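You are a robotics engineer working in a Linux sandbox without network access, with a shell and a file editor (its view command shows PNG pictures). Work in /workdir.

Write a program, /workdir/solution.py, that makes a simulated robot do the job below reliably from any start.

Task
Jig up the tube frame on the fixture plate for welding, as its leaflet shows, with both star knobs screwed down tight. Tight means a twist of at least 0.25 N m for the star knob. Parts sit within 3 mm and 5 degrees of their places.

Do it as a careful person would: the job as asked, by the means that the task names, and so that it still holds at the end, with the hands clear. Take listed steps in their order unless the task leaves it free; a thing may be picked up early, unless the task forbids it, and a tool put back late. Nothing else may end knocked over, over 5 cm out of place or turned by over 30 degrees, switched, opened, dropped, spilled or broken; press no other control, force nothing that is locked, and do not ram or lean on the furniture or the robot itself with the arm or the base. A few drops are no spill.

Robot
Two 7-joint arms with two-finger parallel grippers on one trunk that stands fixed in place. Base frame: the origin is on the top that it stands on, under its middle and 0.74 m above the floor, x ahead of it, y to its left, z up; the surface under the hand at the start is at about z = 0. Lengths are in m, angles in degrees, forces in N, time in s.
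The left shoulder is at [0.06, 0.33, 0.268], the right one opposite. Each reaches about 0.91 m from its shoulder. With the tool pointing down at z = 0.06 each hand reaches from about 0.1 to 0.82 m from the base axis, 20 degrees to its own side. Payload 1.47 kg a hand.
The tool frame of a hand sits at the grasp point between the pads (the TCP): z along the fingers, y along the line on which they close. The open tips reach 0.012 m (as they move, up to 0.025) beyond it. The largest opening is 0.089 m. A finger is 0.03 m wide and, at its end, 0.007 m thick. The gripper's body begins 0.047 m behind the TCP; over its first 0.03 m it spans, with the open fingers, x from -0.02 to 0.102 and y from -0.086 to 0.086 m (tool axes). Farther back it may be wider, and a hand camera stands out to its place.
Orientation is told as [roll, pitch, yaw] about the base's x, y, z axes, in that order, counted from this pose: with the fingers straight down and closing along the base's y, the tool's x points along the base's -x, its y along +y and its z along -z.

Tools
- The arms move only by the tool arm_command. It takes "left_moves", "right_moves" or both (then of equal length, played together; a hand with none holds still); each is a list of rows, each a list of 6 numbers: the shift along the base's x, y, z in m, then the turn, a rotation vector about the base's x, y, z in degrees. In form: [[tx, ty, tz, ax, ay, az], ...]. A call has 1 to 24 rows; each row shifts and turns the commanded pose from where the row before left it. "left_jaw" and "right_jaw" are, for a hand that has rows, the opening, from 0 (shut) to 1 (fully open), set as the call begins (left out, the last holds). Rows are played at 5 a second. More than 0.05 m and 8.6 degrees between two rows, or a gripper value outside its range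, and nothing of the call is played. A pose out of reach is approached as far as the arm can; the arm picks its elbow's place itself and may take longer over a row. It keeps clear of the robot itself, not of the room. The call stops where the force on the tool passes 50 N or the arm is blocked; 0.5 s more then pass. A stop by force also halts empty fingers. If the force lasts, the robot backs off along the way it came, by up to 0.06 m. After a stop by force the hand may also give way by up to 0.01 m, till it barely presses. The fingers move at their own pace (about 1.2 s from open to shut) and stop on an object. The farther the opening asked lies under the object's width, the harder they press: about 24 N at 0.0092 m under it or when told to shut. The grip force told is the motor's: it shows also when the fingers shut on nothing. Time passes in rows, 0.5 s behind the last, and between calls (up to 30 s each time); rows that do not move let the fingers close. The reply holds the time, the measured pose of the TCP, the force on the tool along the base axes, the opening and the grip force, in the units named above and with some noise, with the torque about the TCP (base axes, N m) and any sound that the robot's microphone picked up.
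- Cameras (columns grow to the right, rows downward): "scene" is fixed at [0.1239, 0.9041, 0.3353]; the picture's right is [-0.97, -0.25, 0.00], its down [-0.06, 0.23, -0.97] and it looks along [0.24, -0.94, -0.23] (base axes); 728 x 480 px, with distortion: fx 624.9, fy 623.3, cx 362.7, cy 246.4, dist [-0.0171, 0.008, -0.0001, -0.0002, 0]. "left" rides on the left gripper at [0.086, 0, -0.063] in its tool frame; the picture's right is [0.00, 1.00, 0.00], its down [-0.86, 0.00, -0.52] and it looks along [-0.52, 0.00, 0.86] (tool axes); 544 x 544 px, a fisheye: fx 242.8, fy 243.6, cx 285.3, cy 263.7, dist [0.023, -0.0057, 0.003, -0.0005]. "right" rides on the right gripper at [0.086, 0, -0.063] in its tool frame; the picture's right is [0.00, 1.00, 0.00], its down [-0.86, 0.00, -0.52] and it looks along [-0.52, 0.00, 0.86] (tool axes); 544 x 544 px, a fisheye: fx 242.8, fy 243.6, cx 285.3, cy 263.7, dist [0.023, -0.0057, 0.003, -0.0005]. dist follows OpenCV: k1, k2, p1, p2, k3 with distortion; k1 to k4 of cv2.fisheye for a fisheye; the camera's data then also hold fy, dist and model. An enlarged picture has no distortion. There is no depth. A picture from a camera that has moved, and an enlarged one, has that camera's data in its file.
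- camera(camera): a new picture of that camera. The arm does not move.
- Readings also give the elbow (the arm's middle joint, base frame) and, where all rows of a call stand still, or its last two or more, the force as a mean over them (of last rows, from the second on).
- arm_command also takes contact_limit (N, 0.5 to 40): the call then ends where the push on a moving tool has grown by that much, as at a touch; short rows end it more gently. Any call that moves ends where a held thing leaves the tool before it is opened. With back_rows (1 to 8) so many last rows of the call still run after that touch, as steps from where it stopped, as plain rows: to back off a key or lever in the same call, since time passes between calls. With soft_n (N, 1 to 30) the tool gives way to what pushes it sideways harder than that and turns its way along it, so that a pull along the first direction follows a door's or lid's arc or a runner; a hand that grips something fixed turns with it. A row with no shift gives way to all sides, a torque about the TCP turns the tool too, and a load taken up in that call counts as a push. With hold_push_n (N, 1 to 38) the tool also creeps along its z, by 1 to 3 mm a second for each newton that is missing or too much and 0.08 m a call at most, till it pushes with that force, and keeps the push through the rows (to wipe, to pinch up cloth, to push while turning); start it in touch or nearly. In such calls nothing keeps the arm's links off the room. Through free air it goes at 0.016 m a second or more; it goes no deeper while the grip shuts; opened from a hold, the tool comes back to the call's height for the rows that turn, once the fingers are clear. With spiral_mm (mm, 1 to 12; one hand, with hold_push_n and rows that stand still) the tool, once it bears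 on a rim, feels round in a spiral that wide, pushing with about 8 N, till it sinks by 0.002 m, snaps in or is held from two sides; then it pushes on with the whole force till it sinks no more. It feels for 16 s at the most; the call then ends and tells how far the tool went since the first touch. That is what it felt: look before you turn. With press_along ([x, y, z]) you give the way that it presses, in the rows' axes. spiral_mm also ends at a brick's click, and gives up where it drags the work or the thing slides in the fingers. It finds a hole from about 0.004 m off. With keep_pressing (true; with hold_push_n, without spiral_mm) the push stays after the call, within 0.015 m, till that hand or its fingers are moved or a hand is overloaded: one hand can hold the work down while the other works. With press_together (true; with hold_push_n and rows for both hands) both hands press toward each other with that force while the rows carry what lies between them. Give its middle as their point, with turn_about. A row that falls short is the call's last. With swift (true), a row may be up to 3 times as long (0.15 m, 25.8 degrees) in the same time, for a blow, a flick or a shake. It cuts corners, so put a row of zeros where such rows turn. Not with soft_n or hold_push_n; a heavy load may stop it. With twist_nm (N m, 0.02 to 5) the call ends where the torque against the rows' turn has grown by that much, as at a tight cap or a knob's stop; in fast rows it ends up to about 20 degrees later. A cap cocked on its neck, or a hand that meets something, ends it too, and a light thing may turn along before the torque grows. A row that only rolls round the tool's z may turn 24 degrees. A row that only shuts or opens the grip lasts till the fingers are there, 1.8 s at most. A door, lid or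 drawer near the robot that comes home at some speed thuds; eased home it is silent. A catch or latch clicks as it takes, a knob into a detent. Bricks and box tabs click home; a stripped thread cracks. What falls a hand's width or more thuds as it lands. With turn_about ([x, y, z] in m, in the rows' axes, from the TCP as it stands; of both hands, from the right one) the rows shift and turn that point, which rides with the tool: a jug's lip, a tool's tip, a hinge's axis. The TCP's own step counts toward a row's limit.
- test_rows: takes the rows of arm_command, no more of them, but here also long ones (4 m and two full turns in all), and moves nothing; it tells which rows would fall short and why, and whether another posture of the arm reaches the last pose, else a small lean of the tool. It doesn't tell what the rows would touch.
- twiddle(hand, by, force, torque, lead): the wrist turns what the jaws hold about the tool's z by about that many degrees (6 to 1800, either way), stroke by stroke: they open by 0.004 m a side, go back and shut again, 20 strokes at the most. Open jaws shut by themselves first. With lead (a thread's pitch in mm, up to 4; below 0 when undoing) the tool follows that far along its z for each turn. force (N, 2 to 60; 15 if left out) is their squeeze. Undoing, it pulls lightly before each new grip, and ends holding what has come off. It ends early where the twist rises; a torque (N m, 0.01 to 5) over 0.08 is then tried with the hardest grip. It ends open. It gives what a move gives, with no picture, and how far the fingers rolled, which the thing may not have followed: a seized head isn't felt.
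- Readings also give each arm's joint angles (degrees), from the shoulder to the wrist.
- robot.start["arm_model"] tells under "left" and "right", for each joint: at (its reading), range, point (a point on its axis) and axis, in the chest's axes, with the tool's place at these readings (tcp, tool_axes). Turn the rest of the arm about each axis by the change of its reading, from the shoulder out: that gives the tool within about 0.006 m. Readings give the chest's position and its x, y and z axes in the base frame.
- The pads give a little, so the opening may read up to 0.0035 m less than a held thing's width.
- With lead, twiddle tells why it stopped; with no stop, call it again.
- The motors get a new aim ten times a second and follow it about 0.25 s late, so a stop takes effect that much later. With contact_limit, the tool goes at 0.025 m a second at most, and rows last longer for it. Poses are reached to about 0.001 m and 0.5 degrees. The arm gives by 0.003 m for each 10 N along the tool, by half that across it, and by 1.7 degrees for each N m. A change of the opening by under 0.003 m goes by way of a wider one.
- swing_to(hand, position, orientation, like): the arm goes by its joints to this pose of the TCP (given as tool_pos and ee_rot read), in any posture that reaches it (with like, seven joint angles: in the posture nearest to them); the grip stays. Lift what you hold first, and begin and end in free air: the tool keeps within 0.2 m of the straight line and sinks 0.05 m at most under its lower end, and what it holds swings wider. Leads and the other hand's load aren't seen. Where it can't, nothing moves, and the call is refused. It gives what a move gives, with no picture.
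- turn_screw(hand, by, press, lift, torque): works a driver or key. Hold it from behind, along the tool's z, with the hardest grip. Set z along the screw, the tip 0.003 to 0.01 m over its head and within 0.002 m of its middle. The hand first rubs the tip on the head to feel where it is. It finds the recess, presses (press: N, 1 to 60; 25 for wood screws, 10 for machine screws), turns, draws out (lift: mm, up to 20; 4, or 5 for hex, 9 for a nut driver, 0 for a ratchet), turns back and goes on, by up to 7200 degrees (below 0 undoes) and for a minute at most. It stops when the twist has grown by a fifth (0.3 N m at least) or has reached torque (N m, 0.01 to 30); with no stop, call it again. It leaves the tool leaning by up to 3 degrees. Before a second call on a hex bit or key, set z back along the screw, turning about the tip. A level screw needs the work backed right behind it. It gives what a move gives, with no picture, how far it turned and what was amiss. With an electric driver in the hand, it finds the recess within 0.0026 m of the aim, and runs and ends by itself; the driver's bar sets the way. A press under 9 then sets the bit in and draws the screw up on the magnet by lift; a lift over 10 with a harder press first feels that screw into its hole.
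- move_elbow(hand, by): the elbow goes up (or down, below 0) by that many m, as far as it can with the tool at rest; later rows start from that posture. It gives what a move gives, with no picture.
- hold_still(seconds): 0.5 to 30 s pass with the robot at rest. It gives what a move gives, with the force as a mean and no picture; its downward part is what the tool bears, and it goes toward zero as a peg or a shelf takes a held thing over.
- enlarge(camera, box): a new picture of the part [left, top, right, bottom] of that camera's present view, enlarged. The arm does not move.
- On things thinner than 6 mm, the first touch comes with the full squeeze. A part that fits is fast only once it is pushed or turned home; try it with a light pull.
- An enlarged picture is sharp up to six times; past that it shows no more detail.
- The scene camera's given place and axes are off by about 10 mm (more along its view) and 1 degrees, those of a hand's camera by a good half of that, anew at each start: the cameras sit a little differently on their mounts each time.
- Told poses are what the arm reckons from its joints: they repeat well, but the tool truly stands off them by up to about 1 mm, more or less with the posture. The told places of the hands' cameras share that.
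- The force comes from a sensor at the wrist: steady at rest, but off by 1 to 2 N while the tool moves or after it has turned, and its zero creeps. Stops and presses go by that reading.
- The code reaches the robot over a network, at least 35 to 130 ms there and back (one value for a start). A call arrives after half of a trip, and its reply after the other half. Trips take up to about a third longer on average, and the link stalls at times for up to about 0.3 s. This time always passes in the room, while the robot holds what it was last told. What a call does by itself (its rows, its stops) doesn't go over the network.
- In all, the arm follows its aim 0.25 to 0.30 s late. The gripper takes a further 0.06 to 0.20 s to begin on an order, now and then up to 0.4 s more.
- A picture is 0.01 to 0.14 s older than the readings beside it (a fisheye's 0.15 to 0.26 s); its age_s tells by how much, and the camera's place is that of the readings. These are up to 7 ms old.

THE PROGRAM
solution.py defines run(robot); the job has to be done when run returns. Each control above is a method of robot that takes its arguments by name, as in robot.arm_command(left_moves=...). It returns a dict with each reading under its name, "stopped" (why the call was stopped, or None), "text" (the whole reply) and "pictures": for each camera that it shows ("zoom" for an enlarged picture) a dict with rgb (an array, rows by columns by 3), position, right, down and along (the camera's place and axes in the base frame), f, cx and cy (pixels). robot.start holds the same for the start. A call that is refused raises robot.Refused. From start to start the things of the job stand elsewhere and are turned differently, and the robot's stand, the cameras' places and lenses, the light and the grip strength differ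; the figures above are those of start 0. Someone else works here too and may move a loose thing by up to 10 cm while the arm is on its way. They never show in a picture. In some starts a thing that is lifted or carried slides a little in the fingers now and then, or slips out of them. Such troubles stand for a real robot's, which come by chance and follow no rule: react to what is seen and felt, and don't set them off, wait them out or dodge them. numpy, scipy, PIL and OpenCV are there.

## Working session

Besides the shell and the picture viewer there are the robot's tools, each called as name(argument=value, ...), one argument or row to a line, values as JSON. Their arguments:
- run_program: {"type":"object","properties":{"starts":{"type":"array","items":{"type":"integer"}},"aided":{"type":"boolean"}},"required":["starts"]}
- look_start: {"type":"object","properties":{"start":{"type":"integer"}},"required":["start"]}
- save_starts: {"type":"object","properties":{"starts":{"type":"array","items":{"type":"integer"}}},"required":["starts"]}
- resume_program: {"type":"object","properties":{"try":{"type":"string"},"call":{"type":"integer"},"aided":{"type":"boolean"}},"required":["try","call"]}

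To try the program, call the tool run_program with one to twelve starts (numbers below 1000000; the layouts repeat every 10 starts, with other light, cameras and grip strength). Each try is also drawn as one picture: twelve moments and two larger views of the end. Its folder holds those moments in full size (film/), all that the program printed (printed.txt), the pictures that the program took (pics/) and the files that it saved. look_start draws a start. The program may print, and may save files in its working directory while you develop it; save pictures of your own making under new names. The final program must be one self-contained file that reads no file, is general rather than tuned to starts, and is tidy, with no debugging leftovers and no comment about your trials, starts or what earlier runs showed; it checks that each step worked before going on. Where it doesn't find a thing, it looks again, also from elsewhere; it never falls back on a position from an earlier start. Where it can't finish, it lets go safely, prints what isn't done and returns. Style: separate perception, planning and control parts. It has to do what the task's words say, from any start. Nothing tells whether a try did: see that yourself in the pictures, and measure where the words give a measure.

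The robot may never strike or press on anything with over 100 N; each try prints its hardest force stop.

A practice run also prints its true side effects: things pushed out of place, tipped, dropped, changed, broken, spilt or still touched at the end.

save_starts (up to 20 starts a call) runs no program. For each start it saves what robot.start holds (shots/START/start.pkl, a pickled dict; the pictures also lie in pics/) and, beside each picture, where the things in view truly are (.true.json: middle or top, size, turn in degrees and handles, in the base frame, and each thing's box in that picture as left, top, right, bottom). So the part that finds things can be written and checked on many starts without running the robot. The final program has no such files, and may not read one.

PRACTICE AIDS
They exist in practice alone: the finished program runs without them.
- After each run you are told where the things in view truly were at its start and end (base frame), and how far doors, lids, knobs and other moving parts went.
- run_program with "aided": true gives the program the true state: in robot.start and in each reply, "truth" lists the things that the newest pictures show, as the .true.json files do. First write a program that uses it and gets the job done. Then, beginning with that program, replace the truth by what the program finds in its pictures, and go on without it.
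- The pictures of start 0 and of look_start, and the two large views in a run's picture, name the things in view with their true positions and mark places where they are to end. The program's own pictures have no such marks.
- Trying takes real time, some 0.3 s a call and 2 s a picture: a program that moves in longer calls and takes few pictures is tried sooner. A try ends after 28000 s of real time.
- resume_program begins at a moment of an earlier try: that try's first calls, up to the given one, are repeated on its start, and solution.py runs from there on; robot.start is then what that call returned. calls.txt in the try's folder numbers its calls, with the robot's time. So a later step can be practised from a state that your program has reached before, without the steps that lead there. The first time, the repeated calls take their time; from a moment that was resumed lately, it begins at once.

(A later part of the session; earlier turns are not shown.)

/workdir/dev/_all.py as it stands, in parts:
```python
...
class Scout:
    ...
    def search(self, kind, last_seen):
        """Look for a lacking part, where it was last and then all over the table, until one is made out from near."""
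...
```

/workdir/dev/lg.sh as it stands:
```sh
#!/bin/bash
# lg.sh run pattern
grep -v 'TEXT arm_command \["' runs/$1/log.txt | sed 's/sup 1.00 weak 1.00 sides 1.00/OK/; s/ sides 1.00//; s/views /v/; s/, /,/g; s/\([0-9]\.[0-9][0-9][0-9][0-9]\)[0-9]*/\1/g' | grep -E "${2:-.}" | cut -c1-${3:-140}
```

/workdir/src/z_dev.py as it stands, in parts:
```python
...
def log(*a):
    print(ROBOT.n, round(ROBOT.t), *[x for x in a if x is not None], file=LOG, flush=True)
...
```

```bash
cd /workdir && cat src/e_job.py
```

```text
# ======================================================================================
# The job: looking
# ======================================================================================


class Scout:
    """Moves the cameras about, and keeps the bench up to date."""

    def __init__(self, team):
        self.team, self.bench = team, None

    def arm(self, side):
        return self.team.use(side, self.bench.plate)

    def set_up(self):
        """Find the plate, calibrate both cameras on it, and find the parts and what is in the way."""
        self.bench = Bench(self.find_the_plate())
        views = self.calibrate("left") + self.survey("left") + self.calibrate("right") + self.survey("right")
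        self.bench.map_fixed_things(find_leaflet_feet(views, self.bench.plate))
        self.bench.last_seen = {kind: self.bench.plate[:3, 3] for kind in KINDS if self.bench.lacks(kind)}
        log("set up", P(self.bench.plate), [kind.name for kind in self.bench.last_seen])

    def find_the_plate(self):
        def views():
            for arm in self.team.arms.values():
                yield arm.view(arm.lens)
            for x, y, arm in itertools.product((0.35, 0.45), (0.15, 0.3), self.team.arms.values()):
                arm.travel(np.array([x, OUTWARD[arm.side] * y, 0.3, 0, 0, 0]), rest=3)
                yield arm.look()

        for plate in map(find_plate, views()):
            if plate is not None:
                return make_pose(*plate[:2, 3], PLATE_HEIGHT, yaw=yaw_of(plate))
        raise Mishap("the fixture plate was not found")

    def calibrate(self, side):
        """Measure how a camera sits on its hand; the left arm's reckoning of the plate leads."""
        arm, views, plates = self.arm(side), [], []
        stances = calibration_stances(self.bench.plate, side)
        for stance in stances + [raised(stance, 0.03) for stance in stances]:
            if len(views) < len(stances):
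                arm.travel(stance, rest=3)
                view = arm.look()
                plate = find_plate(view)
                if plate is not None:
                    views.append(view)
                    plates.append(plate)
        if len(views) < 3:
            raise Mishap(f"the {side} camera does not make out the plate")
        arm.mount_error, plate = calibrate(views, plates)
        log("calibrated", side, P(arm.mount_error), P(plate), len(views))
        if side == "left":
            self.bench = Bench(make_pose(*plate[:2, 3], PLATE_HEIGHT, yaw=yaw_of(plate)))
        arm.frame = plate @ inverse(self.bench.plate)
        for view in views:
            view.camera = inverse(arm.frame) @ view.camera @ arm.mount_error
        return views

    def survey(self, side):
        """Look over one side of the table and note the parts that stand there."""
        arm, views = self.arm(side), []
        stances = survey_stances(self.bench.plate, side)
        for stance in stances:
            arm.travel(stance, opening=FULL_OPENING, rest=3)
            views.append(arm.look())
        centre = np.mean(stances, axis=0)[:2] - [0.03, 0]
        found = [(Part(kind, fit.pose), fit) for kind in KINDS
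                 for fit in find_parts(views, kind, centre, 0.3, RACK_FLOORS.get(kind, 0.0))]
        for part in distinct(found):
            if self.bench.side_of(part.middle) == side and self.bench.is_new(part):
                self.bench.note(part)
        log("survey", side, [(p.kind.name[-3:], *np.round(1e3 * p.pose[:3, 3]).astype(int).tolist()) for p in self.bench.loose])
        return views

    def look_from(self, arm, eyes, point=None, radius=None):
        """Pictures from the eyes that the arm can get to, enlarged if a point and a radius are given."""
        views, obstacles = [], self.bench.obstacles()
        for eye in eyes:
            for stance in viewing_stances(eye, obstacles, arm.side, arm.stance[5]):
                if arm.can_reach(*route(arm.stance, stance)):
                    arm.travel(stance, opening=FULL_OPENING, rest=3)
                    views.append(arm.look() if point is None else arm.look_at(point, radius))
                    break
        return views

    def measure(self, views, expected, freedom=AT_REST):
        """The fit of a part that should lie about as expected."""
        if not views:
            return Fit(expected.pose)
        screens = self.bench.screens(expected.cloud[:, 2].max() + 0.003)
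        return refit([view.behind(screens) for view in views], expected.kind.edges_at(expected.pose), expected.pose, freedom, 6)

    def strays(self, views, kind, centre, reach, hints):
        fits = find_strays(views, kind, centre, reach, self.bench, hints) if len(views) > 1 else []
        log("  strays", kind.name, len(views), [M(kind, fit) for fit in fits[:3]])
        return fits

    def search(self, kind, last_seen):
        """Look for a lacking part, where it was last and then all over the table, until one is made out from near."""
        doubtful, places = [], self.bench.open_places(kind)
        for spot in search_spots(self.bench.plate, last_seen):
            arm = self.arm(self.bench.side_of(spot))
            views = self.look_from(arm, eyes_around(spot, 0.08, 0.24))
            log("SEARCH", kind.name, np.round(spot, 3), keep(self.bench, kind, spot, views, None))
            for rough in self.strays(views, kind, spot, 0.16, [place.pose for place in places])[:3]:
                middle = apply(rough.pose, kind.middle)
                if rough.support < 0.65 or any(Part(kind, fit.pose).holds(middle) for fit in doubtful):
                    continue
                close = self.look_from(arm, close_eyes(middle), middle, kind.span + 0.025)
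                log("  close", keep(self.bench, kind, middle, close, rough.pose))
                fits = self.strays(close, kind, middle, 0.02, [rough.pose])[:1]
                upright = [self.measure(close, place) for place in places if place.holds(middle, 0.008)]
                for fit in [fit for fit in upright if fit.sound and fit.support > 0.9] + fits:
                    if fit.merit > 0.92:
                        return self.bench.note(Part(kind, fit.pose))
                    doubtful.append(fit)
        best = max(doubtful, key=lambda fit: fit.merit, default=None)
        if best and best.merit > 0.8:
            self.bench.note(Part(kind, best.pose))

    def inspect(self, arm, expected):
        """Note where a part is that should lie as expected, after looking from other sides too if in doubt."""
        kind, middle, found = expected.kind, expected.middle, []
        radius = kind.span + 0.012
        others = (self.look_from(arm, [eye], middle, radius) for eye in close_eyes(middle)[:3])
        for views in itertools.chain([[arm.look_at(middle, radius)]], others):
            fit = self.measure(views, expected)
            log("  inspect", P(inverse(expected.pose) @ fit.pose), F(fit)[3])
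            found += [fit.pose] * bool(fit.sound)
            if len(found) > 1 or found and sits_at(expected, found[0], 0.0015):
                break
        if found:
            self.bench.note(Part(kind, min(found, key=lambda pose: misplacement(expected, pose))))

    def review(self):
        """Check from all round that the seated parts are still in their places, and look closer at those in doubt."""
        bench, arm = self.bench, self.arm(self.team.busy.side)
        views = self.look_from(arm, eyes_around(bench.plate[:3, 3], 0.11, 0.24))
        for place, part in list(bench.seated.items()):
            fit = self.measure(views * (part.kind is not KNOB), part, SEATED)
            log("  review", part.kind.name, P(inverse(place.pose) @ fit.pose), F(fit)[3])
            if not sits_at(place, fit.pose, 0.0025) if fit.sound else fit.sides > 0.7 and fit.support < 0.55:
                bench.lose(part)
                self.inspect(arm, place)


# ======================================================================================
# The job: handling
# ======================================================================================

TIGHTENING_TWIST = 0.4
PROOF_TWIST = 0.3
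MOST_TRIES = 16  # for one place
MOST_SWEEPS = 3
MOST_SECONDS = 7200


class Job:
    def __init__(self, robot):
        self.robot = robot
        self.team = Team(robot)
        self.scout = Scout(self.team)
        self.shunned = []       # poses of the tool in which a grasp failed
        self.drags = []
        self.sweeps = 0         # of the whole table, for parts that were not found where they were last
        self.disturbed = False  # whether seated parts may have been shifted since the last review

    @property
    def bench(self):
        return self.scout.bench

    def work(self):
        """Fill the places in the leaflet's order, whatever has become of the parts meanwhile."""
        self.scout.set_up()
        self.fill_all()

    def fill_all(self):
        tries = dict.fromkeys(self.bench.places, 0)
        while place := self.bench.next_place():
            tries[place] += 1
            if tries[place] > MOST_TRIES or self.sweeps > MOST_SWEEPS or self.team.busy.reply["t"] > MOST_SECONDS:
                raise Mishap(f"no way was found to fit a {place.kind.name}")
            self.bench.tolerance = TOLERANCE if tries[place] < 6 else 0.0028
            log("STEP", self.bench.places.index(place), place.kind.name, tries[place], dump(self))
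            try:
                self.advance(place)
            except (Mishap, self.robot.Refused) as mishap:
                print(f"Trying again: {mishap}.")
                log("MISHAP", mishap)
                self.recover(mishap)

    def advance(self, place):
        """Take the next step toward filling a place."""
        bench = self.bench
        while bench.last_seen:
            kind, spot = next(iter(bench.last_seen.items()))
            if bench.lacks(kind):
                self.scout.search(kind, spot)
            del bench.last_seen[kind]
        if place is not bench.next_place():
            return
        begun = {part.kind for part in bench.seated.values()}
        if (self.disturbed or place.kind is BAR and BAR not in begun) and LONG_TUBE in begun and KNOB not in begun:
            self.scout.review()
            self.disturbed = False
            if place is not bench.next_place():
                return
        part = bench.part_for(place)
        if part is None:
            self.sweeps += 1
            self.scout.search(place.kind, bench.plate[:3, 3])
        elif not (self.push_home(part, place) or self.bring(part, place) or self.make_room(bench.uppermost(part))):
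            bench.lose(part)
            self.shunned.clear()
            raise Stuck(f"the hands cannot get at the {part.kind.name}")

    def choose(self, part, plan, way):
        """The first of the planned options whose way an arm can go, the nearer arm first: (arm, option)."""
        near = self.bench.side_of(part.middle)
        for side in [near] + [side for side in OUTWARD if side != near and abs(part.middle[1]) < 0.3]:
            options = list(itertools.islice(plan(side, self.team.arms[side].stance[5]), 80))
            log("  options", side, len(options))
            if options:
                arm, refused = self.scout.arm(side), set()
                for option in options:
                    first, *others = way(option)
                    if first.tobytes() not in refused:
                        if arm.can_reach(*route(arm.stance, first), *others):
                            log("  chose", side, S(first), S(others[-1]), len(refused))
                            return arm, option
                        if not arm.can_reach(*route(arm.stance, first)):
                            refused.add(first.tobytes())
        return None, None

    def way_of(self, transfer):
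        return [transfer.take, *carrying_route(transfer.grasp, transfer.take, transfer.put, self.bench)]

    # ---- to the place

    def bring(self, part, place):
        """Move a part straight to its place, or a gusset to just short of it; returns whether there was a way."""
        kind, bench = part.kind, self.bench
        if bench.uppermost(part) is not part:
            return False
        target = Part(kind, place.pose @ make_pose(y=-GUSSET_SETBACK)) if kind is GUSSET else place
        obstacles = bench.obstacles(part)
        arm, transfer = self.choose(
            part, lambda side, yaw: plan_transfers(part, target, obstacles, side, yaw, self.shunned), self.way_of)
        if arm is None:
            return False
        self.grip(arm, part, transfer)
        if kind is KNOB and on_stud(part, place):
            arm.load = None
            self.screw_down(arm, place, raised(arm.stance, place.pose[2, 3] - part.pose[2, 3]))
            return True
        self.lift(arm)
        above = raised(transfer.put, kind.entry + 0.013)
        arm.move(*carrying_route(transfer.grasp, arm.stance, above, bench), step=0.03, rest=3)
        for _ in range(3):
            goal = self.aim(arm, transfer)
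            if self.lower(arm, target, goal):
                break
            arm.move(raised(arm.stance, goal[2] + kind.entry + 0.013 - arm.stance[2]), step=0.01, rest=3)
        else:
            raise Mishap(f"the {kind.name} did not go into its place")
        bench.last_seen[kind] = target.middle
        if kind is KNOB:
            arm.load = None
            self.screw_down(arm, place, goal)
        else:
            arm.let_go(kind.width)
            self.scout.inspect(arm, target)
        return True

    def grip(self, arm, part, transfer):
        """Come over a part, see that it is still there, and close the fingers on it."""
        kind, grasp, take = part.kind, transfer.grasp, transfer.take
        depth, level = grasp.depth(take), tilt_of(part.pose) < 3
        opening = opening_for(grasp.width, tool_pose(take), self.bench.obstacles(part))
        arm.travel(backed(take, depth + 0.035), opening=opening, rest=3)
        self.bench.lose(part)
        expected = tool_pose(take) @ inverse(grasp.tool)
        view = arm.look_at(part.middle, kind.span + 0.012)
        fit = self.scout.measure([view], Part(kind, expected), AT_REST if level else NEARLY_KNOWN)
        log("  before grasp", P(inverse(expected) @ fit.pose), F(fit)[3], round(opening, 4), round(depth, 4))
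        self.shunned.append(tool_pose(take))
        if fit.sound or fit.support > 0.7 and not level:
            take = stance_of(fit.pose @ grasp.tool, take[5])
        elif level and len(self.shunned) == 1:
            raise Mishap(f"the {kind.name} is not where it was")
        arm.feel(*(backed(take, depth + height) for height in (0.01, 0.006, 0.002)), take)
        log("  down", S(arm.stance - take), bool(arm.reply["stopped"]), arm.reading("contact_force"))
        if arm.stance[2] - take[2] > 0.002:
            raise Mishap(f"the fingers met something on their way to the {kind.name}")
        arm.grip(0)
        log("  shut", arm.opening, grasp.width)
        if abs(arm.opening - grasp.width) > 0.0025:
            arm.grip(opening)
            raise Mishap(f"the fingers missed the {kind.name}")
        arm.load = grasp

    def lift(self, arm):
        grasp = arm.load
        if arm.feel(raised(arm.stance, grasp.kind.shank + 0.005), force=20):
            arm.let_go(grasp.width)
            raise Mishap(f"the {grasp.kind.name} is caught")
        self.shunned.clear()

    def aim(self, arm, transfer):
        """See the held part and the plate together; returns the stance that brings one to its place on the other."""
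        kind, bench = arm.load.kind, self.bench
        expected = arm.tool @ inverse(transfer.grasp.tool)
        ends = (-1, 1) if kind in TUBES else (0,)
        spots = apply(expected, [kind.middle + [end * (kind.radius - 0.015), 0, 0] for end in ends])
        wide = arm.look()
        close = [arm.look_at(spot, min(kind.radius, 0.02) + 0.018) for spot in spots if kind not in TUBES or wide.shows(spot[None])]
        held = fit_in_hand([wide] * kind.is_long + close, kind, expected, arm.tool)
        log("  in hand", P(inverse(expected) @ held.pose), F(held)[3], len(close))
        if held.support < 0.65:
            raise Mishap(f"the {kind.name} cannot be made out in the fingers")
        arm.load = Grasp(kind, inverse(held.pose) @ arm.tool, kind.width)
        screens = bench.screens() + [Part(kind, held.pose).screen]
        plate = fit_edges([view.behind(screens) for view in [wide, *close]], PLATE_EDGES, bench.plate, RECKONING, 0.0015)
        target = plate.pose @ inverse(bench.plate) @ tool_pose(transfer.put) @ inverse(transfer.grasp.tool)
        log("  local plate", np.round(1e3 * (target - tool_pose(transfer.put) @ inverse(transfer.grasp.tool))[:3, 3], 2), F(plate)[3])
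        return stance_of(target @ arm.load.tool, transfer.put[5])

    def lower(self, arm, place, goal):
        """Bring the held part down; returns whether it went into its place, or a knob onto its thread."""
        arm.feel(*descent(goal, place))
        log("  lowered", S(arm.stance - goal), bool(arm.reply["stopped"]), arm.reading("contact_force"))
        if place.kind is KNOB:
            return self.start_thread(arm, place)
        if arm.stance[2] - goal[2] > 0.0015 and place.kind is not GUSSET:
            arm.command([STILL] * 6, hold_push_n=10, spiral_mm=2)
            log("  pushed home", S(arm.stance - goal), arm.reading("contact_force"), arm.reply["stopped"])
        return arm.stance[2] - goal[2] < 0.002

    def push_home(self, gusset, place):
        """Push a gusset that lies before its corner into it; returns whether there was a way."""
        if gusset.kind is not GUSSET or not before_corner(gusset, place):
            return False
        obstacles = self.bench.obstacles(gusset)
        arm, push = self.choose(gusset, lambda side, yaw: plan_gusset_push(gusset, place, obstacles, side, yaw), list)
        if arm is None:
            return False
        first, last = push
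        arm.travel(raised(first, 0.055), opening=0)
        arm.grip(0)
        self.bench.lose(gusset)
        arm.move(raised(first, 0.018))
        arm.feel(raised(first, 0.014), raised(first, 0.01), first)
        if arm.stance[2] - first[2] > 0.004:
            raise Mishap("the fingers met something behind the gusset")
        arm.feel(last, force=4)
        log("  pushed", S(arm.stance - last), bool(arm.reply["stopped"]), arm.reading("contact_force"))
        back = arm.stance + 0.004 * (first - last) / np.linalg.norm((first - last)[:3])
        arm.move(back, raised(back, 0.06), step=0.015, rest=3)
        self.scout.inspect(arm, place)
        return True

    # ---- the knobs

    def start_thread(self, arm, place):
        """Press the knob on the stud and turn it as far as the wrist goes; a light pull tells whether it has taken."""
        first, axis = arm.stance, make_pose(*place.pose[:3, 3])
        turns = np.arange(0, YAW_RANGE[arm.side][0] + 20 - first[5], -15)
        way = [stance_of(axis @ make_pose(yaw=turn) @ inverse(axis) @ arm.tool, first[5] + turn) for turn in turns]
        arm.follow(way, 0.01, hold_push_n=5, twist_nm=PROOF_TWIST)
        log("  started", S(arm.stance - first), arm.reply["stopped"], arm.reading("contact_force"), arm.reading("moment"))
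        here = arm.stance
        taken = arm.feel(raised(here, 0.005), force=8)
        log("  pull", S(arm.stance - first), taken, arm.reading("contact_force"))
        if taken:
            arm.move(np.r_[axis[:2, 3], here[2] + 0.001, 0, 0, here[5]])
        else:
            arm.move(raised(here, 0.012), raised(first, 0.012))
        return taken

    def screw_down(self, arm, place, goal):
        """Screw the knob tight and prove it; one that is tight above its seat is taken off again."""
        any(arm.twiddle(1800, TIGHTENING_TWIST) for _ in range(5))
        log("  twiddled", S(arm.stance - goal), arm.reply["stopped"], arm.reading("moment"))
        arm.grip(0)
        here = arm.stance
        tight = arm.follow([here - [0, 0, 0, 0, 0, turn] for turn in range(1, 16)], 0.01, twist_nm=PROOF_TWIST)
        log("  twist", arm.opening, S(arm.stance - here), tight, arm.reading("moment"))
        down = here[2] - goal[2] < 0.003
        if tight and not down:
            arm.twiddle(-1800, 2 * TIGHTENING_TWIST)
        arm.let_go(KNOB.width)
        if not (tight and down):
            raise Mishap("the star knob did not come tight on its seat")
        self.bench.seated[place] = Part(KNOB, place.pose)

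    # ---- out of trouble

    def make_room(self, part):
        """Set a part aside, more nearly upright, or else drag it clear; returns whether there was a way."""
        bench, obstacles = self.bench, self.bench.obstacles(part)
        self.disturbed = True
        arm, transfer = self.choose(
            part, lambda side, yaw: plan_set_asides(part, bench.plate, obstacles, side, yaw, self.shunned), self.way_of)
        if arm is not None:
            self.grip(arm, part, transfer)
            self.lift(arm)
            self.set_down(arm, transfer.put)
            return True
        arm, drag = self.choose(part, lambda side, yaw: plan_drags(part, obstacles, side, yaw, self.drags), list)
        if arm is not None:
            self.drag(arm, part, *drag)
        return arm is not None

    def set_down(self, arm, put):
        grasp = arm.load
        arm.move(*carrying_route(grasp, arm.stance, raised(put, 0.014), self.bench), step=0.03)
        self.bench.last_seen[grasp.kind] = apply(tool_pose(put), grasp.load.mean(0))
        arm.feel(raised(put, 0.004), raised(put, -0.006), force=3)
        log("  set down", S(arm.stance - put), bool(arm.reply["stopped"]), arm.reading("contact_force"))
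        arm.let_go(grasp.width)

    def drag(self, arm, part, first, last):
        self.drags.append((first, last))
        arm.travel(raised(first, 0.03), opening=0)
        arm.grip(0)
        self.bench.lose(part)
        if arm.feel(raised(first, 0.008), raised(first, -0.008), force=3):
            log("  drag from", S(arm.stance - first))
            arm.follow([arm.stance + last - first], 0.005, hold_push_n=8)
        log("  dragged", S(arm.stance - first), S(last - first), arm.reply["stopped"], arm.reading("contact_force"))
        self.bench.last_seen[part.kind] = arm.stance[:3]
        arm.move(raised(arm.stance, 0.03), step=0.015)

    def recover(self, mishap):
        """Put down what the hand still holds, and get the hand clear."""
        arm, self.disturbed = self.team.busy, True
        try:
            if arm.holding:
                self.put_away(arm)
        except (Mishap, self.robot.Refused) as second:
            print(f"Also, {second}.")
            log("SECOND", second)
        if arm.load:
            self.bench.last_seen[arm.load.kind] = arm.stance[:3]
            held, width, arm.load = arm.holding, arm.load.width, None
            if held:
                arm.feel(raised(arm.stance, -arm.stance[2]))
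                arm.grip(width + 2 * RELEASE_GAP)
        arm.follow([backed(arm.stance, 0.04)], 0.015)
        if isinstance(mishap, Stuck):
            arm.unwind()

    def put_away(self, arm):
        """Set the held part on a free spot, as it now hangs in the fingers."""
        grasp, here = arm.load, arm.stance
        lie = arm.tool @ inverse(grasp.tool)
        lie = np.eye(4) if tilt_of(lie) < 20 else lie
        for put in free_puts(grasp, lie, here, self.bench.plate, self.bench.obstacles(), arm.side):
            if arm.can_reach(*carrying_route(grasp, here, put, self.bench)):
                return self.set_down(arm, put)

    def finish(self):
        """Take a last look, draw both hands clear, and tell what is not done."""
        bench = self.bench
        if bench is None:
            return
        try:
            self.scout.review()
            self.team.busy.travel(rest_stance(bench.plate, self.team.busy.side))
        except (Mishap, self.robot.Refused) as mishap:
            self.recover(mishap)
        undone = [place.kind.name for place in bench.places if place not in bench.seated]
        print("Not in place: " + ", ".join(undone) if undone else "The frame is jigged up.")


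def run(robot):
    job = Job(robot)
    try:
        job.work()
    except (Mishap, robot.Refused) as mishap:
        print(f"Giving up: {mishap}.")
    job.finish()
```

```bash
cd /workdir && cat dev/srch.py dev/seek.py; for s in 24 25 26 27 28 29 30 31; do echo == $s; cat runs/019_start$s/printed.txt | cut -c1-150 | head -30; done
```

```text
import sys,re,ast,numpy as np
for run in sys.argv[1:]:
    out=[]; true=None; kind=None
    for l in open(f'/workdir/runs/{run}/log.txt'):
        n=l.split()[0] if l.split() else ''
        if ' SEARCH ' in l or '  close TRUE' in l:
            true=ast.literal_eval(l[l.index('TRUE')+5:]); close='close' in l
            if not close: kind=re.search(r'SEARCH (\w+ \w+)',l).group(1)
        elif ' strays ' in l:
            fits=ast.literal_eval(l[l.index('['):]); s='-'
            for k,f in enumerate(fits):
                for t in true:
                    if np.linalg.norm(np.subtract(f[0],t[0]))<9 and s=='-': s='%d:%s(%d/%d)'%(k,f[2][1:5],f[1],t[1])
            bad=[f for f in fits if all(np.linalg.norm(np.subtract(f[0],t[0]))>=9 for t in true)]
            out.append(('\n  %s %s R '%(n,kind.split()[0 if 'tube' in kind else 1]) if not close else ' C ')+s+('!%s'%bad[0][2][1:5] if bad and float(bad[0][2][1:5])>0.9 else ''))
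    print(run,''.join(out).replace('\n  ',' | '))
exec(open('/workdir/dev/common.py').read())
def M(kind, ft): return np.round(1e3*apply(ft.pose,kind.middle)).astype(int).tolist(), round(tilt_of(ft.pose)), 'm%.2f s%.2f w%.2f'%(ft.merit,ft.support,ft.weakest)
def bench_from(st):
    b = Bench(st["plate"]); b.fixed = np.float64(st["fixed"])
    if "feet" in st: b.leaflet_feet = st["feet"]
    else:
        f=b.fixed[(abs(b.fixed[:,2]-0.003)<1e-5)&(b.fixed[:,0]>0.3)]; b.leaflet_feet=f[:,:2]-[0.002,0]
    b.loose = [Part(BY[n], p) for n, p in st["loose"]]; b.seated = {b.places[i]: Part(b.places[i].kind, p) for i, p in st["seated"]}
    return b
def load_seek(f):
    d=pickle.load(open(f,'rb'))
    d['views']=[View(dict(lens,rgb=cv2.imdecode(png,1)),cam,tool,0.0887) for lens,png,cam,tool in d['views']]
    d['kind']=BY[d['kind']]; d['bench']=bench_from(d['bench']); return d
def true_of(d):
    kind,b=d['kind'],d['bench']
    m=sorted((t for t in d['truth'] if t["name"] == kind.name and not any(p.kind is kind and p.holds(np.array(t["centre"]), 0.006) for p in b.parts())),key=lambda t: np.linalg.norm(np.array(t["centre"][:2]) - d['spot'][:2]))
    return [(np.round(1e3*np.array(t["centre"])).astype(int).tolist(), t["tilt"]) for t in m[:2]]
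if __name__=='__main__':
  for f in sys.argv[1:]:
    d=load_seek(f); t=time.time(); kind,b=d['kind'],d['bench']
    if len(d['views'])<2: continue
    close=d['hint'] is not None
    fits=find_strays(d['views'],kind,d['spot'],0.02 if close else 0.16,b,[d['hint']] if close else [p.pose for p in b.open_places(kind)])
    print(f[-8:-4],kind.name[-6:],'close' if close else np.round(d['spot'][:2],2),true_of(d),[M(kind,x) for x in fits[:3]],round(time.time()-t),flush=True)
== 24
Trying again: the stop pin slipped out of the fingers.
Trying again: the stop pin slipped out of the fingers.
Trying again: the fingers met something on their way to the stop pin.
Trying again: the corner gusset slipped out of the fingers.
Trying again: the fingers met something on their way to the corner gusset.
Trying again: the fingers met something on their way to the corner gusset.
Trying again: the fingers met something on their way to the corner gusset.
Trying again: the fingers met something on their way to the corner gusset.
Trying again: the fingers met something on their way to the corner gusset.
Trying again: the fingers met something on their way to the corner gusset.
Trying again: the fingers met something on their way to the corner gusset.
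Trying again: the fingers met something on their way to the corner gusset.
Traceback (most recent call last):
  File "solution.py", line 2062, in run
    if not STATE: return plain_run(robot)
                         ~~~~~~~~~^^^^^^^
  File "solution.py", line 1994, in run
    job.work()
    ~~~~~~~~^^
  File "solution.py", line 1690, in work
    self.fill_all()
    ~~~~~~~~~~~~~^^
  File "solution.py", line 1701, in fill_all
    self.advance(place)
    ~~~~~~~~~~~~^^^^^^^
  File "solution.py", line 2075, in advance
    now[0] = self.bench.places.index(place); return plain_advance(self, place)
                                                    ~~~~~~~~~~~~~^^^^^^^^^^^^^
  File "solution.py", line 1713, in advance
    self.scout.search(kind, spot)
== 25
Trying again: the stop pin slipped out of the fingers.
Trying again: the stop pin slipped out of the fingers.
Trying again: the long tube is not where it was.
Trying again: the corner gusset slipped out of the fingers.
Trying again: the clamp washer is not where it was.
Trying again: the fingers missed the clamp washer.
Trying again: the fingers missed the clamp washer.
Traceback (most recent call last):
  File "solution.py", line 2062, in run
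    if not STATE: return plain_run(robot)
                         ~~~~~~~~~^^^^^^^
  File "solution.py", line 1994, in run
    job.work()
    ~~~~~~~~^^
  File "solution.py", line 1690, in work
    self.fill_all()
    ~~~~~~~~~~~~~^^
  File "solution.py", line 1701, in fill_all
    self.advance(place)
    ~~~~~~~~~~~~^^^^^^^
  File "solution.py", line 2075, in advance
    now[0] = self.bench.places.index(place); return plain_advance(self, place)
                                                    ~~~~~~~~~~~~~^^^^^^^^^^^^^
  File "solution.py", line 1713, in advance
    self.scout.search(kind, spot)
    ~~~~~~~~~~~~~~~~~^^^^^^^^^^^^
  File "solution.py", line 1624, in search
    close = self.look_from(arm, close_eyes(middle), middle, kind.span + 0.025)
  File "solution.py", line 1595, in look_from
    if arm.can_reach(*route(arm.stance, stance)):
== 26
Trying again: the stop pin slipped out of the fingers.
Trying again: the fingers met something on their way to the stop pin.
Trying again: the fingers met something on their way to the stop pin.
Trying again: the long tube slipped out of the fingers.
Trying again: the short tube did not go into its place.
Trying again: the long tube did not go into its place.
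Trying again: the long tube is not where it was.
Trying again: the fingers met something on their way to the clamp bar.
Trying again: the clamp bar slipped out of the fingers.
The frame is jigged up.
== 27
Trying again: the stop pin slipped out of the fingers.
Trying again: the short tube slipped out of the fingers.
Trying again: the clamp washer slipped out of the fingers.
Trying again: the star knob slipped out of the fingers.
Trying again: the left arm did not get through: None.
Trying again: the star knob did not go into its place.
The frame is jigged up.
== 28
Trying again: the stop pin slipped out of the fingers.
Trying again: the right arm did not get through: None.
Trying again: the hands cannot get at the stop pin.
Trying again: the right arm did not get through: None.
Trying again: the right arm did not get through: None.
Trying again: the right arm did not get through: None.
Trying again: the right arm did not get through: None.
Trying again: the right arm did not get through: None.
Trying again: the right arm did not get through: None.
Trying again: the right arm did not get through: None.
Trying again: the right arm did not get through: None.
Trying again: the right arm did not get through: None.
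Trying again: the right arm did not get through: None.
Trying again: the fingers missed the stop pin.
Trying again: the fingers missed the stop pin.
Giving up: no way was found to fit a stop pin.
Not in place: stop pin, stop pin, stop pin, stop pin, long tube, long tube, short tube, short tube, corner gusset, corner gusset, clamp bar, clamp bar
== 29
Trying again: the stop pin slipped out of the fingers.
Trying again: the short tube slipped out of the fingers.
Trying again: the short tube slipped out of the fingers.
Trying again: the clamp bar is not where it was.
Trying again: the left arm did not get through: stopped in row 3 (left hand): the force on the tool passed its limit at 50 N (the readings are from af
Also, the left arm did not get through: stopped in row 2 (left hand): the force on the tool passed its limit at 50 N (the readings are from after the 
Trying again: the left arm did not get through: None.
Trying again: the left arm did not get through: stopped in row 3 (left hand): the force on the tool passed its limit at 50 N (the readings are from af
Also, the star knob slipped out of the fingers.
The frame is jigged up.
== 30
Trying again: the stop pin slipped out of the fingers.
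Trying again: the stop pin slipped out of the fingers.
Trying again: the fingers met something on their way to the stop pin.
Trying again: the fingers met something on their way to the stop pin.
Trying again: the fingers met something on their way to the stop pin.
Trying again: the long tube slipped out of the fingers.
Trying again: the long tube slipped out of the fingers.
Trying again: the corner gusset slipped out of the fingers.
Trying again: the clamp washer slipped out of the fingers.
Trying again: the star knob slipped out of the fingers.
The frame is jigged up.
== 31
Trying again: the stop pin slipped out of the fingers.
Trying again: the long tube slipped out of the fingers.
Trying again: the short tube slipped out of the fingers.
Trying again: the fingers met something on their way to the star knob.
Trying again: the fingers met something on their way to the star knob.
The frame is jigged up.
```

```bash
cd /workdir && dev/lg.sh 019_start26 "." 170 | grep -v TEXT | awk '$1>=330 && $1<=830' | grep -v "options\|local plate\|shut " | head -150
```

```text
331 518   down [-0.1,-0.2,0.1,-0.0,0.1,0.0] False [-0.1 -0.1  0. ]
334 523 DROP long tube [257.4,77.0,131.8,-0.2,0.2,145.2]
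336 525 MISHAP the long tube slipped out of the fingers
337 527 STEP 6 long tube 2
349 535 SEARCH long tube [0.255 0.059 0.131] TRUE [([263,91,44],0)]
349 535   strays long tube 4 [([263,90,44],1,'m1.29 s1.00 w0.99'),([216,8,43],36,'m0.52 s0.48 w0.14')]
364 565   close TRUE [([263,91,44],0)]
364 565   strays long tube 5 [([263,90,44],1,'m1.29 s1.00 w0.98')]
365 565   chose left [277.2,78.8,62.3,-0.5,-0.1,141.6] [249.1,-4.2,62.0,0.0,0.0,90.1] 0
367 581   before grasp ([0.07,0.31,-0.12],-0.04,0.0) OK v1 0.026 0.0171
371 586   down [0.6,0.2,-0.3,0.1,-0.0,0.4] False [-0.2  0.1 -0.2]
377 592   in hand ([-0.09,-0.01,-0.14],0.11,0.25) sup 0.96 weak 0.93 sides 0.75 v1 2
382 597   lowered [-0.1,-0.2,21.5,-0.2,0.0,0.1] True [ 0.1  0.1 -1.6]
383 603   pushed home [0.4,0.5,1.9,-1.3,0.5,0.1] [-0.6  0.1 -0.5] stopped in row 6 (left hand): the force on the tool passed its limit at 50 N (the readings are from afte
386 606   inspect ([0.18,0.96,0.21],0.06,0.0) OK v1
386 606 STEP 7 long tube 1
398 616   review stop pin ([0.25,-0.02,-0.14],0.11,1.32) sup 0.87 weak 0.75 v3
398 616   review stop pin ([-0.1,0.18,-0.06],-0.01,1.57) sup 0.97 weak 0.94 v4
398 616   review stop pin ([0.52,-0.3,0.96],0.03,2.57) sup 0.75 weak 0.59 v3
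398 616   review stop pin ([0.22,0.26,0.16],0.0,0.7) sup 0.99 weak 0.96 v2
398 616   review stop pin ([0.15,-0.02,0.86],-0.0,0.82) sup 0.73 weak 0.44 v1
398 616   review stop pin ([-0.17,0.71,0.18],0.67,2.46) sup 0.95 weak 0.75 v2
398 616   review long tube ([0.56,1.2,0.44],0.08,1.04) OK v4
399 616   chose left [316.2,256.7,27.9,-0.0,-0.0,180.0] [404.1,14.0,62.0,0.0,0.0,270.1] 0
401 622   before grasp ([0.17,0.3,0.09],0.01,0.0) OK v1 0.026 0.017
405 627   down [0.1,-0.1,0.1,0.2,0.0,0.5] False [0.3 0.1 0.2]
412 636   in hand ([-1.28,-0.03,-0.15],0.13,0.27) sup 0.98 weak 0.94 v2 2
420 643   lowered [0.3,-0.4,-0.1,-0.1,-0.1,-0.3] False [-1.5  0.1  0.6]
423 646   inspect ([0.02,0.01,0.21],-0.12,0.0) sup 0.99 weak 0.98 v1
423 646 STEP 8 short tube 1
424 646   chose left [279.8,305.6,28.1,-0.0,-0.0,183.0] [290.7,-88.6,62.0,0.0,0.0,180.1] 0
426 651   before grasp ([0.54,0.21,-0.06],0.0,0.0) OK v1 0.026 0.017
430 656   down [-0.3,-0.1,0.2,0.1,-0.4,0.1] False [ 0.   0.1 -0.3]
436 664   in hand ([0.65,-1.25,0.16],0.2,0.38) sup 0.98 weak 0.95 v2 2
442 669   lowered [-0.5,0.4,19.3,0.1,-0.2,-0.1] True [ 0.   0.1 -1.5]
443 687   pushed home [-6.1,0.1,-1.8,-0.2,0.0,2.4] [-0.5 -0.2  5.2]
446 691   inspect ([-5.09,2.31,0.07],2.19,0.0) OK v1
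449 693   inspect ([-5.17,2.56,0.2],2.15,0.0) sup 0.99 weak 0.98 v1
449 693 STEP 8 short tube 2
451 699   chose right [285.7,-87.7,62.1,0.0,-0.0,2.3] [290.7,-88.6,62.0,0.0,0.0,0.1] 0
453 703   before grasp ([-1.05,-0.2,0.54],-0.03,0.0) OK v1 0.026 0.017
457 707   down [0.2,0.8,0.2,0.3,0.3,-0.2] False [-0.2 -0.2  0.2]
463 712   in hand ([0.41,0.2,-0.25],-0.22,0.39) sup 0.92 weak 0.86 v2 2
471 723   lowered [-0.4,-0.3,-0.0,0.1,0.0,0.0] False [0.1 0.1 0.7]
474 727   inspect ([-1.23,-0.03,0.49],-0.04,0.0) sup 0.99 weak 0.98 v1
474 727 STEP 9 short tube 1
476 730   chose left [283.2,347.8,28.7,0.0,0.0,-0.1] [362.4,116.5,62.0,0.0,0.0,180.1] 0
478 733   before grasp ([-0.09,0.28,-0.37],0.06,0.0) OK v1 0.026 0.017
482 738   down [-0.2,0.0,0.5,0.3,-0.0,-0.2] False [-0.1  0.1 -0.3]
489 748   in hand ([0.62,1.52,-1.23],0.04,0.56) sup 0.95 weak 0.92 sides 0.75 v1 2
495 758   lowered [0.2,-0.3,19.5,-0.4,-0.0,0.0] True [-0.1  0.1  0.2]
496 775   pushed home [-0.5,0.1,18.5,0.0,0.3,0.6] [-1.7 -1.7  7.5]
500 777   in hand ([0.76,1.52,-0.75],0.12,0.46) sup 0.91 weak 0.86 sides 0.75 v1 2
506 784   lowered [0.4,-0.7,19.3,-0.4,0.4,0.2] True [ 0.6 -0.1  0. ]
507 802   pushed home [2.4,-1.8,18.1,-0.3,0.2,2.8] [-0.2  2.   6.1]
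511 803   in hand ([2.27,1.17,-0.25],0.08,0.15) sup 0.93 weak 0.92 sides 0.75 v1 2
517 811   lowered [0.4,-0.6,18.4,0.2,-0.1,0.0] True [-0.2  0.  -0.5]
518 828   pushed home [-0.0,-2.2,17.4,0.1,0.4,4.1] [0.9 0.3 5.2]
519 830 MISHAP the short tube did not go into its place
523 836   set down [-0.1,-0.1,-2.8,0.0,0.1,0.0] True [-0.6 -0.1  0.3]
526 840 STEP 9 short tube 2
538 848 SEARCH short tube [0.36  0.214 0.01 ] TRUE [([361,215,10],0)]
538 848   strays short tube 4 [([360,214,11],0,'m1.28 s0.99 w0.96'),([360,211,34],29,'m0.71 s0.60 w0.36'),([334,374,35],35,'m0.67 s0.54 w0.41')]
553 874   close TRUE [([361,215,10],0)]
553 874   strays short tube 5 [([360,214,10],0,'m1.30 s1.00 w1.00'),([361,215,31],31,'m0.57 s0.49 w0.28')]
565 890   review stop pin ([0.56,0.68,-0.76],0.11,1.76) sup 0.84 weak 0.71 v2
565 890   review stop pin ([0.26,0.47,-0.43],-0.0,1.35) sup 0.99 weak 0.95 v2
565 890   review stop pin ([0.69,0.19,0.21],-0.0,0.77) sup 0.69 weak 0.59 v2
565 890   review stop pin ([0.28,0.32,-0.38],-0.0,1.07) sup 0.98 weak 0.89 v2
565 890   review stop pin ([0.33,0.84,0.5],-0.01,1.57) sup 0.83 weak 0.77 v3
565 890   review stop pin ([-0.3,-0.14,-0.35],-0.0,0.61) sup 0.92 weak 0.80 v3
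565 890   review long tube ([-13.61,3.48,-0.08],1.14,1.5) sup 0.99 weak 0.96 v4
566 890   inspect ([-13.43,2.93,0.01],1.17,0.01) OK v1
569 894   inspect ([-4.67,3.79,0.4],1.19,0.02) sup 0.81 weak 0.43 v1
572 896   inspect ([-4.43,3.78,-0.04],1.15,0.02) sup 0.73 weak 0.00 v1
575 898   inspect ([-4.76,3.86,0.04],1.18,0.02) sup 0.74 weak 0.14 v1
575 898   review long tube ([4.06,3.54,0.17],-0.1,0.46) OK v2
576 898   inspect ([-0.0,0.0,0.0],-0.0,0.0) sup 0.00 weak 0.00 sides 0.00 v0
579 901   inspect ([4.26,3.58,0.33],-0.04,0.0) OK v1
582 903   inspect ([4.21,3.65,-0.3],-0.09,0.01) OK v1
582 903   review short tube ([-0.57,0.01,-0.15],-0.17,1.7) sup 1.00 weak 0.99 v4
582 903 STEP 6 long tube 3
583 903   chose left [400.5,-31.7,62.3,0.0,0.0,90.0] [249.0,63.8,62.0,0.0,0.0,270.1] 0
585 908   before grasp ([-0.87,0.39,0.23],-0.05,0.0) OK v1 0.0258 0.017
589 912   down [0.4,-0.0,-0.5,0.1,0.2,0.0] False [-0.2 -0.2  0.1]
595 923   in hand ([2.7,-0.04,0.67],-0.03,0.61) sup 0.97 weak 0.93 sides 0.75 v0 1
601 928   lowered [1.2,-0.5,20.0,-0.2,-0.3,-0.0] True [-0.2  0.3 -0.3]
602 946   pushed home [1.3,-2.0,19.2,0.3,-0.1,0.4] [1.6 1.3 7.4]
605 947   in hand ([2.86,-0.31,1.4],0.07,0.67) sup 0.96 weak 0.93 sides 0.75 v0 1
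611 953   lowered [-0.1,-0.4,20.7,0.1,-0.1,0.2] True [ 0.3 -0.8 -0.7]
612 970   pushed home [-0.8,-2.8,19.9,0.3,-0.5,-0.3] [ 1.4 -0.6  6.1]
615 972   in hand ([2.61,-0.29,2.32],0.15,0.76) sup 0.92 weak 0.86 sides 0.75 v0 1
621 979   lowered [1.1,-0.2,21.0,0.0,-0.1,-0.1] True [ 0.4 -0.8 -1.6]
622 996   pushed home [1.1,-1.4,20.2,0.4,-0.3,0.2] [1.8 2.8 8.4]
623 998 MISHAP the long tube did not go into its place
627 1005   set down [0.2,0.2,1.1,0.0,-0.0,0.0] True [ 0.2  0.  -1.5]
630 1010 STEP 6 long tube 4
643 1024 SEARCH long tube [0.16  0.074 0.01 ] TRUE [([161,73,10],0)]
643 1024   strays long tube 4 [([161,72,10],1,'m1.30 s1.00 w1.00'),([150,70,43],19,'m0.73 s0.60 w0.42'),([416,11,39],161,'m0.62 s0.52 w0.33')]
658 1048   close TRUE [([161,73,10],0)]
658 1048   strays long tube 5 [([161,72,10],1,'m1.30 s1.00 w1.00'),([163,69,41],25,'m0.57 s0.52 w0.18')]
659 1048   chose left [252.0,27.2,62.0,0.0,0.0,91.3] [249.1,13.8,62.0,0.0,0.0,90.1] 0
661 1058   before grasp ([-0.22,0.49,0.19],-0.8,0.0) OK v1 0.026 0.017
665 1063   down [0.0,0.3,-0.1,-0.1,0.4,-0.3] False [0.  0.  0.1]
671 1068   in hand ([-0.43,-0.29,-0.35],0.23,0.57) sup 0.99 weak 0.97 v2 2
679 1075   lowered [-0.3,0.3,-0.5,-0.1,-0.1,0.1] False [0.  0.3 0.4]
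682 1079   inspect ([-0.43,-0.35,0.0],0.13,0.0) OK v1
682 1079 STEP 7 long tube 2
694 1088   review stop pin ([0.34,0.44,0.16],-0.0,1.26) sup 0.79 weak 0.62 v3
694 1088   review stop pin ([0.26,0.14,-0.02],-0.0,1.36) sup 0.98 weak 0.92 v4
694 1088   review stop pin ([-0.22,0.4,1.15],0.02,2.16) sup 0.71 weak 0.63 v3
694 1088   review stop pin ([0.3,0.45,-0.05],0.0,0.62) sup 0.99 weak 0.96 v2
694 1088   review stop pin ([-0.14,0.28,1.02],-0.0,0.64) sup 0.80 weak 0.52 v2
694 1088   review stop pin ([-0.29,0.14,-0.04],0.67,2.18) sup 0.88 weak 0.80 v2
694 1088   review short tube ([0.82,0.18,2.95],0.83,1.37) sup 0.96 weak 0.93 v2
695 1088   inspect ([1.2,-0.52,0.21],1.02,0.01) OK v1
695 1088   review long tube ([-0.33,-0.19,0.43],0.17,1.0) OK v4
696 1088   chose left [160.5,72.3,27.8,-1.1,-0.1,90.0] [404.1,14.0,62.0,0.0,0.0,270.1] 0
698 1094   before grasp ([0.01,0.4,0.18],-0.04,0.0) OK v1 0.026 0.0171
702 1099   down [-0.2,0.3,0.3,-0.1,0.1,0.0] False [ 0.1  0.1 -0.1]
709 1109   in hand ([-1.85,0.23,0.21],0.08,0.23) sup 0.96 weak 0.89 sides 0.75 v2 2
714 1114   lowered [-0.1,0.1,24.1,-0.2,-0.4,0.4] True [-0.3  0.2 -1.7]
715 1133   pushed home [-1.1,-2.7,-2.3,-0.1,-0.1,-1.3] [1.4 0.7 3.7]
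718 1137   inspect ([-1.94,1.66,0.61],-0.96,0.0) sup 0.93 weak 0.71 v1
721 1139   inspect ([-0.19,1.55,0.26],-0.97,0.0) sup 1.00 weak 1.00 sides 0.75 v1
721 1139 STEP 9 short tube 3
722 1139   chose left [396.2,214.1,28.1,0.1,-0.0,180.1] [362.4,116.5,62.0,0.0,0.0,180.1] 0
724 1144   before grasp ([0.26,0.35,-0.17],0.06,0.0) OK v1 0.026 0.017
728 1149   down [0.1,0.2,-0.2,-0.2,0.0,-0.3] False [ 0.1 -0.4 -0.3]
734 1154   in hand ([1.06,1.14,-2.2],0.2,0.96) sup 0.91 weak 0.87 sides 0.75 v1 2
742 1164   lowered [-0.2,0.1,-0.9,-0.0,-0.3,0.2] False [ 0.1  0.  -0.9]
745 1167   inspect ([-0.99,0.28,-0.08],0.12,0.0) OK v1
745 1167 STEP 10 corner gusset 1
747 1172   chose right [373.2,-202.7,37.2,0.0,0.0,-89.8] [364.6,-48.9,59.6,0.0,0.0,45.1] 0
749 1176   before grasp ([-0.93,-0.13,0.05],-0.03,0.0) OK v1 0.0359 0.007
753 1181   down [0.1,-0.5,0.3,-0.2,-0.1,-0.3] False [ 0.2  0.1 -0.3]
759 1189   in hand ([0.18,-0.69,-0.36],-0.01,0.13) sup 1.00 weak 1.00 sides 0.83 v1 1
764 1194   lowered [-0.6,0.4,-0.7,-0.3,-0.0,0.0] False [ 0.4  0.3 -0.3]
767 1198   inspect ([0.79,-1.14,-0.24],0.01,0.0) OK v1
767 1198 STEP 10 corner gusset 2
767 1198 UNWIND [ 142.6  -84.4  -77.   130.7  -77.3   96.2 -129.9]
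770 1202   chose right [351.2,-24.0,60.0,0.0,0.0,45.1] [367.6,-39.2,60.3,0.0,0.0,45.1] 0
777 1211   pushed [-0.3,0.5,-0.1,0.4,-0.2,-0.2] False [-0.2  0.1  0.2]
779 1213   inspect ([0.38,-0.7,-0.27],-0.17,0.0) sup 0.99 weak 0.97 sides 0.50 v0
782 1215   inspect ([0.28,-1.01,-0.35],-0.1,0.0) sup 1.00 weak 1.00 sides 0.67 v1
782 1215 STEP 11 corner gusset 1
782 1215 UNWIND [ 153.7  -41.6 -100.9  114.5  -46.4   64.9 -151.9]
785 1219   chose right [373.2,-282.8,37.4,0.0,-0.0,-89.9] [288.6,76.7,59.6,0.0,0.0,-134.9] 0
787 1224   before grasp ([-0.68,-0.22,-0.4],0.07,0.0) OK v1 0.0358 0.007
791 1228   down [0.3,0.0,0.5,-0.0,-0.0,-0.3] False [ 0.1 -0.1  0.6]
```

```bash
cd /workdir && python3 - <<'E'
import glob,re
for f in sorted(glob.glob('runs/01[5-9]*/log.txt')):
    kind=None;out=[]
    L=open(f).read().split('\n')
    for i,l in enumerate(L):
        m=re.search(r'STEP (\d+) (\w+ \w+)',l)
        if m: kind=m.group(2)
        m=re.search(r'chose (\w+) (\[.*?\]) (\[.*?\])',l)
        if m: side=m.group(1); put=eval(m.group(3))
        if 'in hand' in l and kind and 'tube' in kind:
            p=eval(re.search(r'\(\[.*?\)',l).group(0))
            nxt=[x for x in L[i:i+30] if 'lowered' in x]
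            z=eval(re.search(r'\[.*?\]',nxt[0]).group(0))[2] if nxt else None
            lp=[x for x in L[i:i+3] if 'local plate' in x]
            out.append('%s%s%d y%.1f z%.1f%s'%(kind[0],side[0].upper(),put[5],p[0][1],p[0][2],' HIGH%.0f'%z if z and z>2 else ''))
    print(f[5:16],' | '.join(out))
E
```

```text
Traceback (most recent call last):
  File "<stdin>", line 13, in <module>
  File "<string>", line 1
    [[0.1, -0.1]
    ^
SyntaxError: '[' was never closed
```

```bash
cd /workdir && dev/lg.sh 019_start26 "." 170 | awk '$1>=371 && $1<=443' | grep -v "options\|review"; ls runs/019_start26/pics | awk -F_ '$1>=428 && $1<=445'
```

```text
371 586   down [0.6,0.2,-0.3,0.1,-0.0,0.4] False [-0.2  0.1 -0.2]
372 587   shut 0.0201 0.02
377 592   in hand ([-0.09,-0.01,-0.14],0.11,0.25) sup 0.96 weak 0.93 sides 0.75 v1 2
377 592   local plate [-0.03  0.44  0.21] sup 0.99 weak 0.99 v0
382 597   lowered [-0.1,-0.2,21.5,-0.2,0.0,0.1] True [ 0.1  0.1 -1.6]
383 603 TEXT arm_command ['the left tool went since the first touch: [0.0003,0.0011,-0.001]']
383 603   pushed home [0.4,0.5,1.9,-1.3,0.5,0.1] [-0.6  0.1 -0.5] stopped in row 6 (left hand): the force on the tool passed its limit at 50 N (the readings are from afte
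386 606   inspect ([0.18,0.96,0.21],0.06,0.0) OK v1
386 606 STEP 7 long tube 1
399 616   chose left [316.2,256.7,27.9,-0.0,-0.0,180.0] [404.1,14.0,62.0,0.0,0.0,270.1] 0
401 622   before grasp ([0.17,0.3,0.09],0.01,0.0) OK v1 0.026 0.017
405 627   down [0.1,-0.1,0.1,0.2,0.0,0.5] False [0.3 0.1 0.2]
406 628   shut 0.0201 0.02
412 636   in hand ([-1.28,-0.03,-0.15],0.13,0.27) sup 0.98 weak 0.94 v2 2
412 636   local plate [-0.06 -0.21  0.14] OK v0
420 643   lowered [0.3,-0.4,-0.1,-0.1,-0.1,-0.3] False [-1.5  0.1  0.6]
423 646   inspect ([0.02,0.01,0.21],-0.12,0.0) sup 0.99 weak 0.98 v1
423 646 STEP 8 short tube 1
424 646   chose left [279.8,305.6,28.1,-0.0,-0.0,183.0] [290.7,-88.6,62.0,0.0,0.0,180.1] 0
426 651   before grasp ([0.54,0.21,-0.06],0.0,0.0) OK v1 0.026 0.017
430 656   down [-0.3,-0.1,0.2,0.1,-0.4,0.1] False [ 0.   0.1 -0.3]
431 658   shut 0.0201 0.02
436 664   in hand ([0.65,-1.25,0.16],0.2,0.38) sup 0.98 weak 0.95 v2 2
436 664   local plate [-0.07  0.19  0.14] sup 0.98 weak 0.98 v0
442 669   lowered [-0.5,0.4,19.3,0.1,-0.2,-0.1] True [ 0.   0.1 -1.5]
443 687 TEXT arm_command ['the left tool went since the first touch: [-0.0067,0.0005,-0.0018]']
443 687   pushed home [-6.1,0.1,-1.8,-0.2,0.0,2.4] [-0.5 -0.2  5.2]
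429_left.json
429_left.png
432_left.json
432_left.png
435_left.json
435_left.png
438_left.json
438_left.png
441_left.json
441_left.png
```

```bash
cd /workdir && cat > dev/tubes.py <<'E'
import glob,re,sys
for f in sorted(sum((glob.glob('runs/%s*/log.txt'%a) for a in sys.argv[1:]),[])):
    kind=None;out=[]
    L=open(f).read().split('\n')
    for i,l in enumerate(L):
        m=re.search(r'STEP (\d+) (\w+ \w+)',l)
        if m: kind=m.group(2)
        m=re.search(r'chose (\w+) (\[[^\[]*?\]) (\[[^\[]*?\])',l)
        if m: side=m.group(1); put=eval(m.group(3))
        if 'in hand' in l and kind and 'tube' in kind:
            p=eval(re.search(r'\(\[.*?\)',l).group(0))
            nxt=[x for x in L[i:i+30] if 'lowered' in x]
            z=eval(re.search(r'\[.*?\]',nxt[0]).group(0))[2] if nxt else None
            out.append('%s%s%d y%.1f z%.1f%s'%(kind[0],side[0].upper(),put[5],p[0][1],p[0][2],' HIGH%.0f'%z if z and z>2 else ''))
    print(f[5:16],' | '.join(out))
E
python3 dev/tubes.py 015 017 018 019; ls runs/019_start26/pics | wc -l;  ls runs/019_start26/pics | sed -n 200,230p; sed -n 430,440p runs/019_start26/calls.txt | cut -c1-200
```

```text
580
164_zoom.png
173_right.json
173_right.png
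174_zoom.json
174_zoom.png
183_zoom.json
183_zoom.png
186_zoom.json
186_zoom.png
194_right.json
194_right.png
198_right.json
198_right.png
201_right.json
201_right.png
204_right.json
204_right.png
208_zoom.json
208_zoom.png
211_zoom.json
211_zoom.png
214_zoom.json
214_zoom.png
217_zoom.json
217_zoom.png
220_zoom.json
220_zoom.png
224_zoom.json
224_zoom.png
232_right.json
232_right.png
430 656.3 s arm_command
431 657.5 s arm_command
432 658.2 s arm_command
433 663.5 s arm_command
434 663.5 s camera
435 663.6 s enlarge
436 663.7 s enlarge
437 664.7 s arm_command
438 665.5 s arm_command
439 666.2 s arm_command
440 667.0 s arm_commandTraceback (most recent call last):
  File "/workdir/dev/tubes.py", line 13, in <module>
    z=eval(re.search(r'\[.*?\]',nxt[0]).group(0))[2] if nxt else None
      ~~~~^^^^^^^^^^^^^^^^^^^^^^^^^^^^^^^^^^^^^^^
  File "<string>", line 1
    [[0.1, -0.1]
    ^
SyntaxError: '[' was never closed
```

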